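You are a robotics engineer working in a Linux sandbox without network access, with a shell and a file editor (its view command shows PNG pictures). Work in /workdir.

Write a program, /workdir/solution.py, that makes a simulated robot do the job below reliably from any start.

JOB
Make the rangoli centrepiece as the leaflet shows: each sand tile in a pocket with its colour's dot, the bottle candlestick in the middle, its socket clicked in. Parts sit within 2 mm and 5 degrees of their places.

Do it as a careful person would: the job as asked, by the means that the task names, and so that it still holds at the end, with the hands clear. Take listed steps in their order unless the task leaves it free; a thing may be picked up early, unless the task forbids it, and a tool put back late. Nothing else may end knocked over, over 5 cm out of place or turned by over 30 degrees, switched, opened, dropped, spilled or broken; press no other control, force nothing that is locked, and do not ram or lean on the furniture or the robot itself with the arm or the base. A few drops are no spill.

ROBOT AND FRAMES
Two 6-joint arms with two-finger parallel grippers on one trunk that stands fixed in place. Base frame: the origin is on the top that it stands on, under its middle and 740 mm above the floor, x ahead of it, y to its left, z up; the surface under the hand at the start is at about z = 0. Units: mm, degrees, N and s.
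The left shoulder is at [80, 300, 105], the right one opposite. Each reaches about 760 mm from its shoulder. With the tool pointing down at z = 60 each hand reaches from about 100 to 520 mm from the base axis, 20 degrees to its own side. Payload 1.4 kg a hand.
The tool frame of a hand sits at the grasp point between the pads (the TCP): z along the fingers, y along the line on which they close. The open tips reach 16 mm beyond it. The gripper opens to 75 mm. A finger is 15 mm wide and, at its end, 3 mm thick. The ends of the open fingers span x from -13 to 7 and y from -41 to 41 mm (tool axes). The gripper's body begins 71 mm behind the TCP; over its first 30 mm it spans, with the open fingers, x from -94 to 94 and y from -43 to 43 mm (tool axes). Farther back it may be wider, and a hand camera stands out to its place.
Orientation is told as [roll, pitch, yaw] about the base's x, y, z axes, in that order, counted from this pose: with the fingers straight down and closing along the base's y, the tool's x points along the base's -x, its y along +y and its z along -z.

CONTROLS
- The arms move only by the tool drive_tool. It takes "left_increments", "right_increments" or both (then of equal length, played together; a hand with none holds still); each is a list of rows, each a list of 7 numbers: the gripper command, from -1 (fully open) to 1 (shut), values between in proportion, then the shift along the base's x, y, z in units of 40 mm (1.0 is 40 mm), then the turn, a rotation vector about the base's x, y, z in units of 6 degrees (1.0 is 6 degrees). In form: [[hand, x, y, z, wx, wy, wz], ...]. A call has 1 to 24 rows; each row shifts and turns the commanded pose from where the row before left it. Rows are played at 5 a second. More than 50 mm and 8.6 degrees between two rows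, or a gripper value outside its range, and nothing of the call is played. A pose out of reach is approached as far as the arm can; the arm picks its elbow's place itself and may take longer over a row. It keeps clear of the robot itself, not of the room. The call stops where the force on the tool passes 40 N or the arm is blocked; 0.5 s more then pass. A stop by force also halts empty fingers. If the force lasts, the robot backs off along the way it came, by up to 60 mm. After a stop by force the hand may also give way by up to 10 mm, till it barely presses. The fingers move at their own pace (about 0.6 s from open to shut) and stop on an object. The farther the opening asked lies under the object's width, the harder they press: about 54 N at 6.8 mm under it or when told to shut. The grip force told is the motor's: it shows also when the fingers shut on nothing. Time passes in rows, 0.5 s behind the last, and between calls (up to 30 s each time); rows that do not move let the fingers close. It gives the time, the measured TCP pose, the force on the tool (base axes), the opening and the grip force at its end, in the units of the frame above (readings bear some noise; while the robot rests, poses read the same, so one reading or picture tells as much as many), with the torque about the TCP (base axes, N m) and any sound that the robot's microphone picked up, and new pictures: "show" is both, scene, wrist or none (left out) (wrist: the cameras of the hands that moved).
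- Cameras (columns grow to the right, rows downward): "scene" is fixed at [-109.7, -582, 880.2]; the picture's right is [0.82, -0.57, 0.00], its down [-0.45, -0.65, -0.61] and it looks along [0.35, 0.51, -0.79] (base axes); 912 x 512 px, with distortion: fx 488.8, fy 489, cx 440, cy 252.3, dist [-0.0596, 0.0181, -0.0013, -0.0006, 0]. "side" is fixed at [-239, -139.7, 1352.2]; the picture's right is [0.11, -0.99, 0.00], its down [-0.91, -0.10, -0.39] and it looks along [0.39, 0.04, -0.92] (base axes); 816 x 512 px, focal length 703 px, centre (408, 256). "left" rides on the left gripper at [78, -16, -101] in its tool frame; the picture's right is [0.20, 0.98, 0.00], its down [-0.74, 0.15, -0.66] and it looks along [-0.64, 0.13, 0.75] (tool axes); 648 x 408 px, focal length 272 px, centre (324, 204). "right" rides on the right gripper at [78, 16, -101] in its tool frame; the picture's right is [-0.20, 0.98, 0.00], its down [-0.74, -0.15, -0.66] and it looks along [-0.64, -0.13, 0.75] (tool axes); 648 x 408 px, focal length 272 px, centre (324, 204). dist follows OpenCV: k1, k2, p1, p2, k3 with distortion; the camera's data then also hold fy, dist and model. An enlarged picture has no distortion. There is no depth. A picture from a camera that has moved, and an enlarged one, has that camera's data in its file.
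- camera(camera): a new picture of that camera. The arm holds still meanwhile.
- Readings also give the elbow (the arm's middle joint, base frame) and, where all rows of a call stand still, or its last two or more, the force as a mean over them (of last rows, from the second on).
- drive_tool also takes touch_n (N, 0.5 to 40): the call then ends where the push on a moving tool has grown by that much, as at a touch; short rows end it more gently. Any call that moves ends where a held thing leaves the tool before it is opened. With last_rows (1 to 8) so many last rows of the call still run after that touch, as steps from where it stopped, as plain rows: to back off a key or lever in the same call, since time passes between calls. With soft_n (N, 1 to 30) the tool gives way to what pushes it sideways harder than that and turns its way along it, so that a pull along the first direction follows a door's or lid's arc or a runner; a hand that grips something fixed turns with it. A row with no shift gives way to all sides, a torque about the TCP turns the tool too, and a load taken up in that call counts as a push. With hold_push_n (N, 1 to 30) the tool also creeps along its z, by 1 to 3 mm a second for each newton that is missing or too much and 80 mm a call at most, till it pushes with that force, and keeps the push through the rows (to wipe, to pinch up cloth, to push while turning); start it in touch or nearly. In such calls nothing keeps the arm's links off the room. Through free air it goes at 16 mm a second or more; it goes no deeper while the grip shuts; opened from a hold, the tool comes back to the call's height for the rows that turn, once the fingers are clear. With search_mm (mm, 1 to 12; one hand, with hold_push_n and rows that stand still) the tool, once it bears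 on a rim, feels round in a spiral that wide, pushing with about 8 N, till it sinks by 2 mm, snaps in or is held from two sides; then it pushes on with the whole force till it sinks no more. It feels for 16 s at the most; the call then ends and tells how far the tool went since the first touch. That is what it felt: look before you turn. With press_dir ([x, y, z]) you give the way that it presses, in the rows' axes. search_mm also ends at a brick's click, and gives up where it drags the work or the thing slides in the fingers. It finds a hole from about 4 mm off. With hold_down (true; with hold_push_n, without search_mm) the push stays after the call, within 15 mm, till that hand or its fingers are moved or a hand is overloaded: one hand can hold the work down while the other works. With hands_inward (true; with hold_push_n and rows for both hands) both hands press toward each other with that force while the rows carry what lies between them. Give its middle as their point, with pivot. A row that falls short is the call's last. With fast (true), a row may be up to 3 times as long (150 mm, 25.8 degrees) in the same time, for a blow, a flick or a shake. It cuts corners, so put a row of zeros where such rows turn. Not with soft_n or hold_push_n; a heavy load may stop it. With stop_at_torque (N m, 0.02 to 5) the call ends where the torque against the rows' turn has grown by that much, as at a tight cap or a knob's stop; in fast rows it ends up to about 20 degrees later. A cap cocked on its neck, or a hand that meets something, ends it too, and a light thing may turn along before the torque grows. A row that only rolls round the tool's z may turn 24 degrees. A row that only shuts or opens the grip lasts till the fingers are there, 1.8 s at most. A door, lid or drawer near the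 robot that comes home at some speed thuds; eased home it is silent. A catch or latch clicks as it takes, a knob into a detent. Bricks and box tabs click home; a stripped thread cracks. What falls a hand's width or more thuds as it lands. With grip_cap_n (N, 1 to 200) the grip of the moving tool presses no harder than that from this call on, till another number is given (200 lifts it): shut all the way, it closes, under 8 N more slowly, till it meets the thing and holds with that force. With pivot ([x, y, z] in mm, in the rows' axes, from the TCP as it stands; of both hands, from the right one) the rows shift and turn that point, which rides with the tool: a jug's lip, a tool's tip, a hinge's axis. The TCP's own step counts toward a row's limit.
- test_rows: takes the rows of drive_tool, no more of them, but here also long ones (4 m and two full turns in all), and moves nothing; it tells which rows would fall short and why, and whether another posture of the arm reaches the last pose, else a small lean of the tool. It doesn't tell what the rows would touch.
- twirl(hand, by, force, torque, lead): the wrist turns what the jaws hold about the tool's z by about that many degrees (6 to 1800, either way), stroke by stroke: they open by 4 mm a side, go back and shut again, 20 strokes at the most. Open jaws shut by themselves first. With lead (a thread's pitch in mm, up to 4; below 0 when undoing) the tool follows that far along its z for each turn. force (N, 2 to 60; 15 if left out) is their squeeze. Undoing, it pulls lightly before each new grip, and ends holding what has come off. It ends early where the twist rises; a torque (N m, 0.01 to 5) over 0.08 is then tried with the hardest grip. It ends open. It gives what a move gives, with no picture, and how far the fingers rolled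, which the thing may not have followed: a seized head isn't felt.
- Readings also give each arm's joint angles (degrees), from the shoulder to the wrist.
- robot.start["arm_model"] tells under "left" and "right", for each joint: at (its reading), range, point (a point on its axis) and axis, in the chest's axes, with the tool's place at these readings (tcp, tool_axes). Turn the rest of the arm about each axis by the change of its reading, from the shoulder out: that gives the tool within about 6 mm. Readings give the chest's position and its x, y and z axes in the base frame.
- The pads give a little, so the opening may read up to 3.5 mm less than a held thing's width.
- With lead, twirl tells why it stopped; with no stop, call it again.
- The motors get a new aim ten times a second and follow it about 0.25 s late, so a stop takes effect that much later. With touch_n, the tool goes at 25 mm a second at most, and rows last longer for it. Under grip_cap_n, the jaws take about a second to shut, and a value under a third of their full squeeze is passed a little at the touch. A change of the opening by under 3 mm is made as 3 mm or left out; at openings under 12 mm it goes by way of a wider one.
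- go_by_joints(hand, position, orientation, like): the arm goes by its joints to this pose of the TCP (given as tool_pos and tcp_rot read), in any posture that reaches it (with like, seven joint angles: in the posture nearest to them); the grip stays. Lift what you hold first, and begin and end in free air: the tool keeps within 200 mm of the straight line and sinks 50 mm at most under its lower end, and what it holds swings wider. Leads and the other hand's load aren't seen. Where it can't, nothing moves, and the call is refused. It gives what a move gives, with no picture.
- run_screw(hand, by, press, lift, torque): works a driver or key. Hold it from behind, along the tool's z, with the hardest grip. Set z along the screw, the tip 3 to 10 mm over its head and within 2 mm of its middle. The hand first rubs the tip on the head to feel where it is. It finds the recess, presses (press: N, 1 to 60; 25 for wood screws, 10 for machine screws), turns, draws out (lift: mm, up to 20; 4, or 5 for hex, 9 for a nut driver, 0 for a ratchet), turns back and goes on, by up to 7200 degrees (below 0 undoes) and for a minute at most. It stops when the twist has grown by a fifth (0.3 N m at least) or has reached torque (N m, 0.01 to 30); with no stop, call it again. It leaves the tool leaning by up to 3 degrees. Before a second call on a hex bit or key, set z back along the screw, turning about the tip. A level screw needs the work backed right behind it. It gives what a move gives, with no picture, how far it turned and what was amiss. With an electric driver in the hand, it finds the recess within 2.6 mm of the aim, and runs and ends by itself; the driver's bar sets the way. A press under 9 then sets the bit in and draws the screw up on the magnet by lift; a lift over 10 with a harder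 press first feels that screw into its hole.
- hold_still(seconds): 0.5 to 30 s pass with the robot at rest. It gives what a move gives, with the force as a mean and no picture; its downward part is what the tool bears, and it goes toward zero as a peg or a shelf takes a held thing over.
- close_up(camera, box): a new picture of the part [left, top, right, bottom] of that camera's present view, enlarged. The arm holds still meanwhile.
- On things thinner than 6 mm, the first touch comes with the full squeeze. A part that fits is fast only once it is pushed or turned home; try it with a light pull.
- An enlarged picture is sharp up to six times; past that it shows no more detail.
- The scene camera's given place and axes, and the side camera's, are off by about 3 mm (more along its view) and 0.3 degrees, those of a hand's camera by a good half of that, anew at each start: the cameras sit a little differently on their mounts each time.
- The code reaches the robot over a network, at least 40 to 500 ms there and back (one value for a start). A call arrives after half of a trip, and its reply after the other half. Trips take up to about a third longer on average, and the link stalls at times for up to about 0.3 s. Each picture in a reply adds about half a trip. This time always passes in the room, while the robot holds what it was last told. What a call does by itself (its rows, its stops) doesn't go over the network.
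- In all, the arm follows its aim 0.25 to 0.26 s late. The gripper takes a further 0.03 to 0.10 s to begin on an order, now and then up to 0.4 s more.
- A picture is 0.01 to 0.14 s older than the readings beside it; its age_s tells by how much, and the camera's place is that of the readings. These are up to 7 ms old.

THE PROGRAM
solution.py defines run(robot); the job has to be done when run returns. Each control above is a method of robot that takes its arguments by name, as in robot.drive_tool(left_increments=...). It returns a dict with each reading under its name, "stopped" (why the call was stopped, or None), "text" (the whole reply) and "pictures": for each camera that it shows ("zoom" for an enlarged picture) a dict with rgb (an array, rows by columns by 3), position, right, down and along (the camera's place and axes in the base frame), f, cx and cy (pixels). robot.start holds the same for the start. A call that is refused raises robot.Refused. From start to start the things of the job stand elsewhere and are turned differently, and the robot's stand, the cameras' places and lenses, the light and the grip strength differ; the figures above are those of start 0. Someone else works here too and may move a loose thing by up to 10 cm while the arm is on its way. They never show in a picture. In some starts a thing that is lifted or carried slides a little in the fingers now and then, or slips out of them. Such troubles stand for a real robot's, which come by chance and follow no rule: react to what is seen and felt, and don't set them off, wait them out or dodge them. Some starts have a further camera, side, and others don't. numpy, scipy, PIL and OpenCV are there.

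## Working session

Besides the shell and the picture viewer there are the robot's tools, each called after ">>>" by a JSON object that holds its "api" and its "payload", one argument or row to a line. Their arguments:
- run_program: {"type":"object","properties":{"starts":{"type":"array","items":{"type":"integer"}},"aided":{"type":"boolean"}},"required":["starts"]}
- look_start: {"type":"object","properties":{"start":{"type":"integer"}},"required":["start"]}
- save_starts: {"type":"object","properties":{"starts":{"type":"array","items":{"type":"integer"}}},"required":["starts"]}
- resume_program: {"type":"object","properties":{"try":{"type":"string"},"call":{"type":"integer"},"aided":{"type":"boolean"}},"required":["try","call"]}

Start 0 reads:
time_s: 0.0
left_tool_pos: [398.9, 298.1, 131.8]
left_tcp_rot: [-0.1, -0.2, 0.1]
left_force: [-0.2, -0.5, 0.0]
left_torque: [-0.03, 0.02, -0.03]
left_width: 75.1
left_grip_force: 0.1
left_joint angles: [0.2, 24.9, 0.0, 72.5, 82.3, 89.9, 0.3]
left_elbow: [190.8, 298.9, 344.1]
right_tool_pos: [398.3, -297.9, 131.0]
right_tcp_rot: [0.1, -0.2, -0.1]
right_force: [0.1, 0.6, -0.2]
right_torque: [0.0, -0.02, -0.03]
right_width: 75.1
right_grip_force: 0.1
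right_joint angles: [0.3, 24.8, 0.0, 72.9, 82.1, 89.9, 0.3]
right_elbow: [191.1, -299.0, 345.0]
chest position: [-0.1, -0.1, 105.0]
chest axes: [[1.0, 0.0, 0.0], [0.0, 1.0, 0.0], [0.0, 0.0, 1.0]]
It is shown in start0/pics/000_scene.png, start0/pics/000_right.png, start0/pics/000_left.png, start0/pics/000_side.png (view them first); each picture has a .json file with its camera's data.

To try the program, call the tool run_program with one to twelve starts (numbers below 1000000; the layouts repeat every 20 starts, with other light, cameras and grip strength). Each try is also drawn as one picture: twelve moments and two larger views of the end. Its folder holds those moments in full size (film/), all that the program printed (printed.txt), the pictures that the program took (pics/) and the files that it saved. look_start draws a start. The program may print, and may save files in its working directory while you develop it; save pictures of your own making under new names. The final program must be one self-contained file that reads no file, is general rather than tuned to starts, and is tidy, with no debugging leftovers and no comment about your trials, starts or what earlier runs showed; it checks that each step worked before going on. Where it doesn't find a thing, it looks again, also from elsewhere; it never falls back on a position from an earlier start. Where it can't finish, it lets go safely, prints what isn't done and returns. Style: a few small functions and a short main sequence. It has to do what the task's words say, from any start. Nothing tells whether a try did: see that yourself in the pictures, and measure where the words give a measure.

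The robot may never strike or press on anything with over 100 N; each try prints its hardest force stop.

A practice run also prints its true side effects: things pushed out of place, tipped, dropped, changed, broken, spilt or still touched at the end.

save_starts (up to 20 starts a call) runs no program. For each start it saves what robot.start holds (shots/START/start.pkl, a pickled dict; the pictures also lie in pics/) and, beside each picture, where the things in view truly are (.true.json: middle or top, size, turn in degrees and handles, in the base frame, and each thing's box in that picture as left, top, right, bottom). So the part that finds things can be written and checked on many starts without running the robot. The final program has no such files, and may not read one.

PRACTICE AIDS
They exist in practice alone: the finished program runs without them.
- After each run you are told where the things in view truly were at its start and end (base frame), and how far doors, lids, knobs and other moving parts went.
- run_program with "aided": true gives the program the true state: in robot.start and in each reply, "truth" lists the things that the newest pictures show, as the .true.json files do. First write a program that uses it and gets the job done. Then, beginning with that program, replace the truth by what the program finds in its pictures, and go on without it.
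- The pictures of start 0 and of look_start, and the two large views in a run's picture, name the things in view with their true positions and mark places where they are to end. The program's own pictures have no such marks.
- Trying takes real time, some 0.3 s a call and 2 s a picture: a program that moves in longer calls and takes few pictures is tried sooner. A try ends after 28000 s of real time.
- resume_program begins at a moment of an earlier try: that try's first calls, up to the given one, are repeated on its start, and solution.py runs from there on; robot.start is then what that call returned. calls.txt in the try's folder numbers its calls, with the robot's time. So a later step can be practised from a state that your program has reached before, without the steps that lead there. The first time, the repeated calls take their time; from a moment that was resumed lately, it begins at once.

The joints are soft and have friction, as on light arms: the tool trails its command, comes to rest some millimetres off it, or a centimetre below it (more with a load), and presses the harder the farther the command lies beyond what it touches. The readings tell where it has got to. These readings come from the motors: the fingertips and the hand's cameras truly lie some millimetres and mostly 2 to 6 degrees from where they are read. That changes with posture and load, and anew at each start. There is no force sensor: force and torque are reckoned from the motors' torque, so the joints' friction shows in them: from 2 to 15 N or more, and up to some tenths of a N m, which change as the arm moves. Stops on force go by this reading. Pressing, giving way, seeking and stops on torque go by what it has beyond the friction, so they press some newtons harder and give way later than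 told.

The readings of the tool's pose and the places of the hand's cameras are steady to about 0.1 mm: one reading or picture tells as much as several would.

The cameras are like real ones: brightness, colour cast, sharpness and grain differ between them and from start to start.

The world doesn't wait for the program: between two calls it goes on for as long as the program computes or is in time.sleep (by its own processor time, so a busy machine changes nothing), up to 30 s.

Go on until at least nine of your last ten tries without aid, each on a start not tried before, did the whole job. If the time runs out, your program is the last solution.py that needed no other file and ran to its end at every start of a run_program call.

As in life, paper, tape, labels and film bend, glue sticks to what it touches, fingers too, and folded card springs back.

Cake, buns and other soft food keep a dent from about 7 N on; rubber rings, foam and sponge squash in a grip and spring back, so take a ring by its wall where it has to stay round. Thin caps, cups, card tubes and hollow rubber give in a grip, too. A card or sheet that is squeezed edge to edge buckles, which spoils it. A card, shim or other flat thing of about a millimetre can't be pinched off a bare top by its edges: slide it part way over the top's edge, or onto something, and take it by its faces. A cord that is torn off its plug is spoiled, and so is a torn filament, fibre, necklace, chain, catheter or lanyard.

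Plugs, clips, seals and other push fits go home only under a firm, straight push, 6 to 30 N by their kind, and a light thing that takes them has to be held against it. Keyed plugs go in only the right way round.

```bash
cd /workdir; ls -laR . | head -60; cat start0/pics/*.json
```

```text
.:
total 16
drwxr-xr-x  4 agent agent 4096 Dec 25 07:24 .
drwxr-xr-x 22 root  root  4096 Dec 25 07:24 ..
drwxr-xr-x  2 agent agent 4096 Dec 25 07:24 pics
drwxr-xr-x  3 agent agent 4096 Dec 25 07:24 start0

./pics:
total 8
drwxr-xr-x 2 agent agent 4096 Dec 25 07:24 .
drwxr-xr-x 4 agent agent 4096 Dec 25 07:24 ..

./start0:
total 12
drwxr-xr-x 3 agent agent 4096 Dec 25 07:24 .
drwxr-xr-x 4 agent agent 4096 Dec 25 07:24 ..
drwxr-xr-x 2 agent agent 4096 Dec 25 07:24 pics

./start0/pics:
total 1968
drwxr-xr-x 2 agent agent   4096 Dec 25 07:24 .
drwxr-xr-x 3 agent agent   4096 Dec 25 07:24 ..
-rw-r--r-- 1 agent agent    193 Jan  1  1970 000_left.json
-rw-r--r-- 1 agent agent 318432 Jan  1  1970 000_left.png
-rw-r--r-- 1 agent agent    195 Jan  1  1970 000_right.json
-rw-r--r-- 1 agent agent 411090 Jan  1  1970 000_right.png
-rw-r--r-- 1 agent agent    276 Jan  1  1970 000_scene.json
-rw-r--r-- 1 agent agent 715190 Jan  1  1970 000_scene.png
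-rw-r--r-- 1 agent agent    197 Jan  1  1970 000_side.json
-rw-r--r-- 1 agent agent 539774 Jan  1  1970 000_side.png
{"position": [320.5, 282.3, 233.6], "right": [-0.203, 0.9792, -0.0037], "down": [0.7351, 0.1549, 0.66], "along": [0.6468, 0.1312, -0.7513], "f": 271.5, "cx": 324.0, "cy": 204.0, "age_s": 0.027}{"position": [319.9, -282.1, 231.3], "right": [0.205, 0.9788, 0.002], "down": [0.7355, -0.1553, 0.6594], "along": [0.6458, -0.1337, -0.7518], "f": 271.5, "cx": 324.0, "cy": 204.0, "age_s": 0.049}{"position": [-109.7, -582.0, 880.2], "right": [0.824, -0.5666, 0.0], "down": [-0.4468, -0.6499, -0.6148], "along": [0.3484, 0.5066, -0.7887], "f": 488.8, "cx": 440.0, "cy": 252.3, "fy": 489.0, "dist": [-0.0596, 0.0181, -0.0013, -0.0006, 0], "model": "radial", "age_s": 0.065}{"position": [-239.0, -139.7, 1352.2], "right": [0.1108, -0.9938, 0.0], "down": [-0.9148, -0.102, -0.3908], "along": [0.3884, 0.0433, -0.9205], "f": 703.4, "cx": 408.0, "cy": 256.0, "age_s": 0.112}
```

View /workdir/start0/pics/000_scene.png

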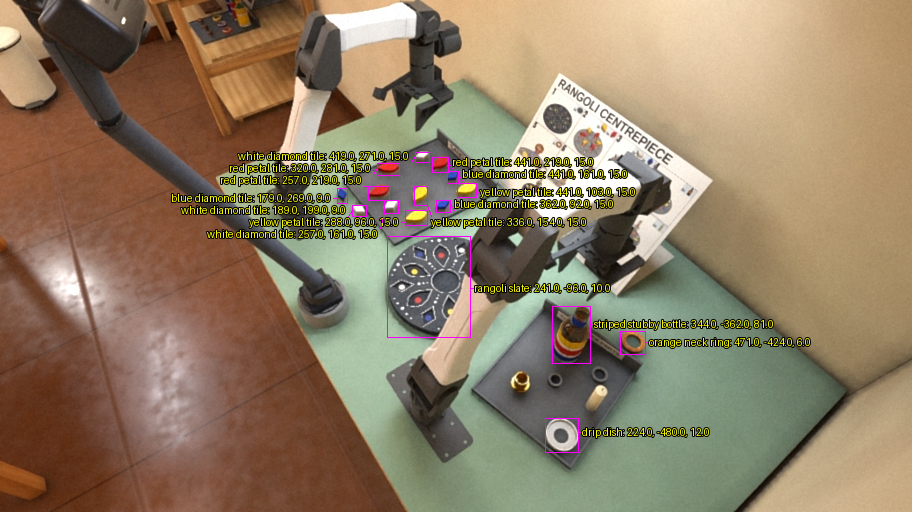

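View /workdir/start0/pics/000_side.png

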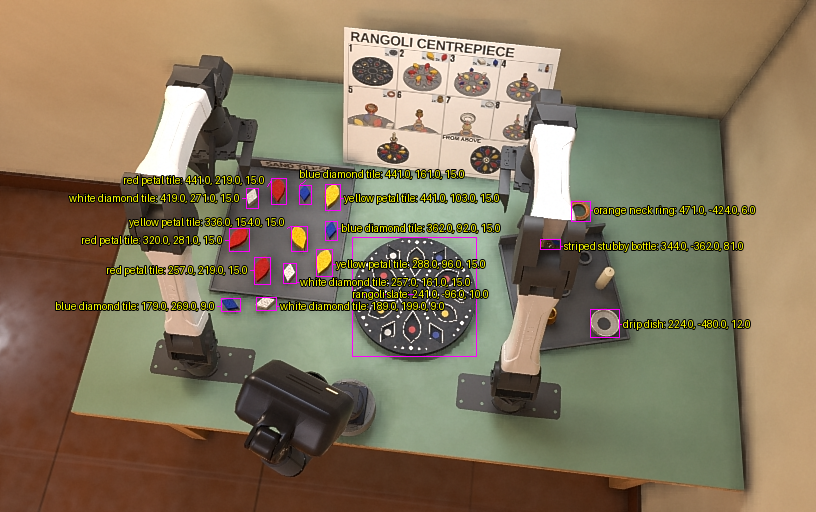

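View /workdir/start0/pics/000_left.png

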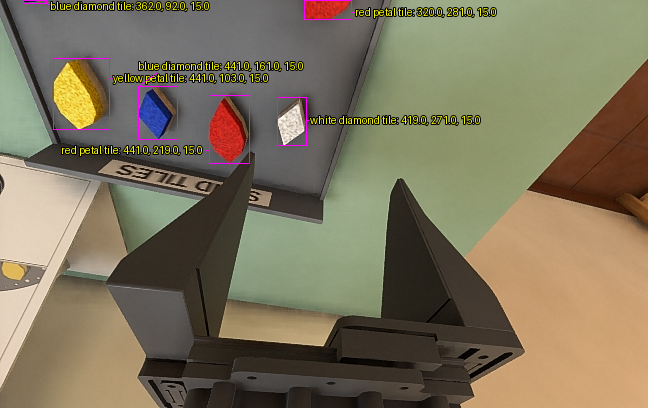

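View /workdir/start0/pics/000_right.png

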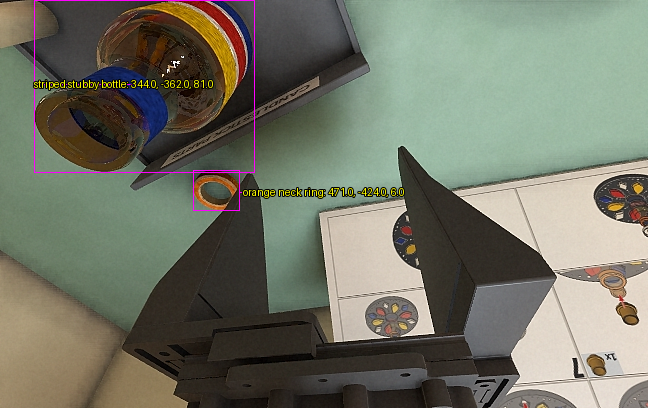

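>>> {"api": "save_starts", "payload": {
  "starts": [0,1,2,3,4,5,6,7,8,9,10,11,12,13,14,15,16,17,18,19]
}}

```text
shots/0: start.pkl, pics/000_scene.true.json, pics/000_right.true.json, pics/000_left.true.json, pics/000_side.true.json
shots/1: start.pkl, pics/000_scene.true.json, pics/000_right.true.json, pics/000_left.true.json, pics/000_side.true.json
shots/2: start.pkl, pics/000_scene.true.json, pics/000_right.true.json, pics/000_left.true.json, pics/000_side.true.json
start 3: the simulator could not run this start; take another
shots/4: start.pkl, pics/000_scene.true.json, pics/000_right.true.json, pics/000_left.true.json, pics/000_side.true.json
shots/5: start.pkl, pics/000_scene.true.json, pics/000_right.true.json, pics/000_left.true.json, pics/000_side.true.json
shots/6: start.pkl, pics/000_scene.true.json, pics/000_right.true.json, pics/000_left.true.json, pics/000_side.true.json
shots/7: start.pkl, pics/000_scene.true.json, pics/000_right.true.json, pics/000_left.true.json, pics/000_side.true.json
shots/8: start.pkl, pics/000_scene.true.json, pics/000_right.true.json, pics/000_left.true.json, pics/000_side.true.json
shots/9: start.pkl, pics/000_scene.true.json, pics/000_right.true.json, pics/000_left.true.json, pics/000_side.true.json
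shots/10: start.pkl, pics/000_scene.true.json, pics/000_right.true.json, pics/000_left.true.json, pics/000_side.true.json
shots/11: start.pkl, pics/000_scene.true.json, pics/000_right.true.json, pics/000_left.true.json, pics/000_side.true.json
shots/12: start.pkl, pics/000_scene.true.json, pics/000_right.true.json, pics/000_left.true.json, pics/000_side.true.json
shots/13: start.pkl, pics/000_scene.true.json, pics/000_right.true.json, pics/000_left.true.json, pics/000_side.true.json
shots/14: start.pkl, pics/000_scene.true.json, pics/000_right.true.json, pics/000_left.true.json, pics/000_side.true.json
shots/15: start.pkl, pics/000_scene.true.json, pics/000_right.true.json, pics/000_left.true.json, pics/000_side.true.json
shots/16: start.pkl, pics/000_scene.true.json, pics/000_right.true.json, pics/000_left.true.json, pics/000_side.true.json
shots/17: start.pkl, pics/000_scene.true.json, pics/000_right.true.json, pics/000_left.true.json, pics/000_side.true.json
shots/18: start.pkl, pics/000_scene.true.json, pics/000_right.true.json, pics/000_left.true.json, pics/000_side.true.json
shots/19: start.pkl, pics/000_scene.true.json, pics/000_right.true.json, pics/000_left.true.json, pics/000_side.true.json
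```

```bash
cd /workdir; nproc; free -g; python3 -c "import cv2,scipy,numpy,sys;print(cv2.__version__,scipy.__version__,numpy.__version__,sys.version)"; pip list 2>/dev/null
```

```text
2
               total        used        free      shared  buff/cache   available
Mem:               3           0           3           0           0           3
Swap:              0           0           0
4.12.0 1.16.1 2.3.5 3.13.15 (main, Aug  5 2026, 12:25:43) [GCC 15.3.0]
```

```bash
cd /workdir; ls shots/0 shots/0/pics; cat shots/0/pics/000_scene.true.json; echo; python3 -c "
import pickle
d=pickle.load(open('shots/0/start.pkl','rb'))
for k,v in d.items():
    if k=='pictures':
        for c,p in v.items(): print(c,{a:(b if a!='rgb' else b.shape) for a,b in p.items()})
    else: print(k,':',v)
"
```

```text
shots/0:
pics
start.pkl

shots/0/pics:
000_left.json
000_left.png
000_left.true.json
000_right.json
000_right.png
000_right.true.json
000_scene.json
000_scene.png
000_scene.true.json
000_side.json
000_side.png
000_side.true.json
{"time_s": 0.0, "things": [{"name": "rangoli slate", "centre": [241.0, -96.0, 10.0], "size": [248.0, 248.0, 20.0], "yaw": 93.0, "tilt": 0, "foot_top_z": [0.0, 20.0], "box": [387, 236, 470, 337]}, {"name": "red petal tile", "centre": [257.0, 219.0, 15.0], "size": [56.0, 30.0, 18.0], "yaw": -8.0, "tilt": 0, "foot_top_z": [6.0, 24.0], "box": [368, 186, 389, 200]}, {"name": "yellow petal tile", "centre": [336.0, 154.0, 15.0], "size": [56.0, 30.0, 18.0], "yaw": 28.0, "tilt": 0, "foot_top_z": [6.0, 24.0], "box": [414, 186, 427, 205]}, {"name": "red petal tile", "centre": [441.0, 219.0, 15.0], "size": [56.0, 30.0, 18.0], "yaw": 9.0, "tilt": 0, "foot_top_z": [6.0, 24.0], "box": [432, 157, 448, 172]}, {"name": "yellow petal tile", "centre": [288.0, 96.0, 15.0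], "size": [56.0, 30.0, 18.0], "yaw": -10.0, "tilt": 0, "foot_top_z": [6.0, 24.0], "box": [405, 210, 427, 225]}, {"name": "red petal tile", "centre": [320.0, 281.0, 15.0], "size": [56.0, 30.0, 18.0], "yaw": -29.0, "tilt": 0, "foot_top_z": [6.0, 24.0], "box": [377, 163, 399, 175]}, {"name": "yellow petal tile", "centre": [441.0, 103.0, 15.0], "size": [56.0, 30.0, 18.0], "yaw": -8.0, "tilt": 0, "foot_top_z": [6.0, 24.0], "box": [457, 183, 476, 197]}, {"name": "blue diamond tile", "centre": [362.0, 92.0, 15.0], "size": [40.0, 24.0, 18.0], "yaw": 179.0, "tilt": 0, "foot_top_z": [6.0, 24.0], "box": [436, 200, 450, 212]}, {"name": "white diamond tile", "centre": [189.0, 199.0, 9.0], "size": [40.0, 24.0, 18.0], "yaw": 113.0, "tilt": 0, "foot_top_z": [0.0, 18.0], "box": [352, 205, 366, 216]}, {"name": "blue diamond tile", "centre": [441.0, 161.0, 15.0], "size": [40.0, 24.0, 18.0], "yaw": 6.0, "tilt": 0, "foot_top_z": [6.0, 24.0], "box": [447, 171, 458, 183]}, {"name": "white diamond tile", "centre": [257.0, 161.0, 15.0], "size": [40.0, 24.0, 18.0], "yaw": 3.0, "tilt": 0, "foot_top_z": [6.0, 24.0], "box": [384, 200, 398, 213]}, {"name": "blue diamond tile", "centre": [179.0, 269.0, 9.0], "size": [40.0, 24.0, 18.0], "yaw": -105.0, "tilt": 0, "foot_top_z": [0.0, 18.0], "box": [337, 188, 347, 203]}, {"name": "white diamond tile", "centre": [419.0, 271.0, 15.0], "size": [40.0, 24.0, 18.0], "yaw": -8.0, "tilt": 0, "foot_top_z": [6.0, 24.0], "box": [415, 152, 429, 162]}, {"name": "striped stubby bottle", "centre": [344.0, -362.0, 81.0], "size": [54.0, 54.0, 150.0], "yaw": -106.0, "tilt": 0, "foot_top_z": [6.0, 156.0], "box": [552, 306, 590, 363]}, {"name": "orange neck ring", "centre": [471.0, -424.0, 6.0], "size": [46.0, 46.0, 12.0], "yaw": -1.0, "tilt": 0, "foot_top_z": [0.0, 12.0],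 "box": [620, 331, 645, 354]}, {"name": "drip dish", "centre": [224.0, -480.0, 12.0], "size": [56.0, 56.0, 11.0], "yaw": 138.0, "tilt": 0, "foot_top_z": [6.0, 17.0], "box": [545, 418, 578, 452]}]}
stopped : None
text : time_s: 0.0
left_tool_pos: [398.9, 298.1, 131.8]
left_tcp_rot: [-0.1, -0.2, 0.1]
left_force: [-0.2, -0.5, 0.0]
left_torque: [-0.03, 0.02, -0.03]
left_width: 75.1
left_grip_force: 0.1
left_joint angles: [0.2, 24.9, 0.0, 72.5, 82.3, 89.9, 0.3]
left_elbow: [190.8, 298.9, 344.1]
right_tool_pos: [398.3, -297.9, 131.0]
right_tcp_rot: [0.1, -0.2, -0.1]
right_force: [0.1, 0.6, -0.2]
right_torque: [0.0, -0.02, -0.03]
right_width: 75.1
right_grip_force: 0.1
right_joint angles: [0.3, 24.8, 0.0, 72.9, 82.1, 89.9, 0.3]
right_elbow: [191.1, -299.0, 345.0]
chest position: [-0.1, -0.1, 105.0]
chest axes: [[1.0, 0.0, 0.0], [0.0, 1.0, 0.0], [0.0, 0.0, 1.0]]
time_s : 0.0
left_tool_pos : [398.9, 298.1, 131.8]
left_tcp_rot : [-0.1, -0.2, 0.1]
left_force : [-0.2, -0.5, 0.0]
left_torque : [-0.03, 0.02, -0.03]
left_width : 75.1
left_grip_force : 0.1
left_joint angles : [0.2, 24.9, 0.0, 72.5, 82.3, 89.9, 0.3]
left_elbow : [190.8, 298.9, 344.1]
right_tool_pos : [398.3, -297.9, 131.0]
right_tcp_rot : [0.1, -0.2, -0.1]
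right_force : [0.1, 0.6, -0.2]
right_torque : [0.0, -0.02, -0.03]
right_width : 75.1
right_grip_force : 0.1
right_joint angles : [0.3, 24.8, 0.0, 72.9, 82.1, 89.9, 0.3]
right_elbow : [191.1, -299.0, 345.0]
chest position : [-0.1, -0.1, 105.0]
chest axes : [[1.0, 0.0, 0.0], [0.0, 1.0, 0.0], [0.0, 0.0, 1.0]]
scene {'position': array([-109.7, -582. ,  880.2]), 'right': array([ 0.824 , -0.5666,  0.    ]), 'down': array([-0.4468, -0.6499, -0.6148]), 'along': array([ 0.3484,  0.5066, -0.7887]), 'f': 488.8, 'cx': 440.0, 'cy': 252.3, 'fy': 489.0, 'dist': array([-0.0596,  0.0181, -0.0013, -0.0006,  0.    ]), 'model': 'radial', 'age_s': 0.065, 'rgb': (512, 912, 3)}
right {'position': array([ 319.9, -282.1,  231.3]), 'right': array([0.205 , 0.9788, 0.002 ]), 'down': array([ 0.7355, -0.1553,  0.6594]), 'along': array([ 0.6458, -0.1337, -0.7518]), 'f': 271.5, 'cx': 324.0, 'cy': 204.0, 'age_s': 0.049, 'rgb': (408, 648, 3)}
left {'position': array([320.5, 282.3, 233.6]), 'right': array([-0.203 ,  0.9792, -0.0037]), 'down': array([0.7351, 0.1549, 0.66  ]), 'along': array([ 0.6468,  0.1312, -0.7513]), 'f': 271.5, 'cx': 324.0, 'cy': 204.0, 'age_s': 0.027, 'rgb': (408, 648, 3)}
side {'position': array([-239. , -139.7, 1352.2]), 'right': array([ 0.1108, -0.9938,  0.    ]), 'down': array([-0.9148, -0.102 , -0.3908]), 'along': array([ 0.3884,  0.0433, -0.9205]), 'f': 703.4, 'cx': 408.0, 'cy': 256.0, 'age_s': 0.112, 'rgb': (512, 816, 3)}
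arm_model : {'left': {'at': [0.24, 24.91, 0.0, 72.54, 82.32, 89.88, 0.29], 'range': [[-148.0, 173.0], [-88.0, 118.0], [0.0, 0.0], [2.0, 175.0], [-88.0, 88.0], [2.0, 178.0], [-118.0, 118.0]], 'point': [[60.0, 300.0, -40.9], [80.0, 299.9, 0.0], [80.0, 299.9, 0.0], [191.2, 299.4, 239.5], [441.9, 298.4, 267.2], [481.7, 298.3, 193.4], [442.3, 298.4, 157.9]], 'axis': [[0.0, 0.0, -1.0], [0.0041, 1.0, 0.0], [0.0, 0.0, 0.0], [0.0041, 1.0, 0.0], [0.0041, 1.0, 0.0], [1.0, -0.0041, 0.0041], [-0.0041, 0.0021, 1.0]], 'slides': [False, False, False, False, False, False, False], 'tcp': [398.9, 298.0, 26.8], 'tool_axes': [[-1.0, -0.0009, -0.0041], [-0.0009, 1.0, -0.0021], [0.0041, -0.0021, -1.0]]}, 'right': {'at': [0.29, 24.79, 0.0, 72.9, 82.12, 89.89, 0.34], 'range': [[-148.0, 173.0], [-88.0, 118.0], [0.0, 0.0], [2.0, 175.0], [-88.0, 88.0], [2.0, 178.0], [-118.0, 118.0]], 'point': [[60.0, -300.0, -40.9], [80.0, -299.9, 0.0], [80.0, -299.9, 0.0], [190.7, -299.3, 239.7], [441.5, -298.0, 266.4], [481.2, -297.9, 192.5], [441.9, -298.0, 157.1]], 'axis': [[0.0, 0.0, 1.0], [-0.0051, 1.0, 0.0], [0.0, 0.0, 0.0], [-0.0051, 1.0, 0.0], [-0.0051, 1.0, 0.0], [-1.0, -0.0051, -0.0033], [0.0033, 0.0019, -1.0]], 'slides': [False, False, False, False, False, False, False], 'tcp': [398.3, -297.7, 26.0], 'tool_axes': [[-1.0, 0.0009, -0.0033], [0.0009, 1.0, 0.0019], [0.0033, 0.0019, -1.0]]}}
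```

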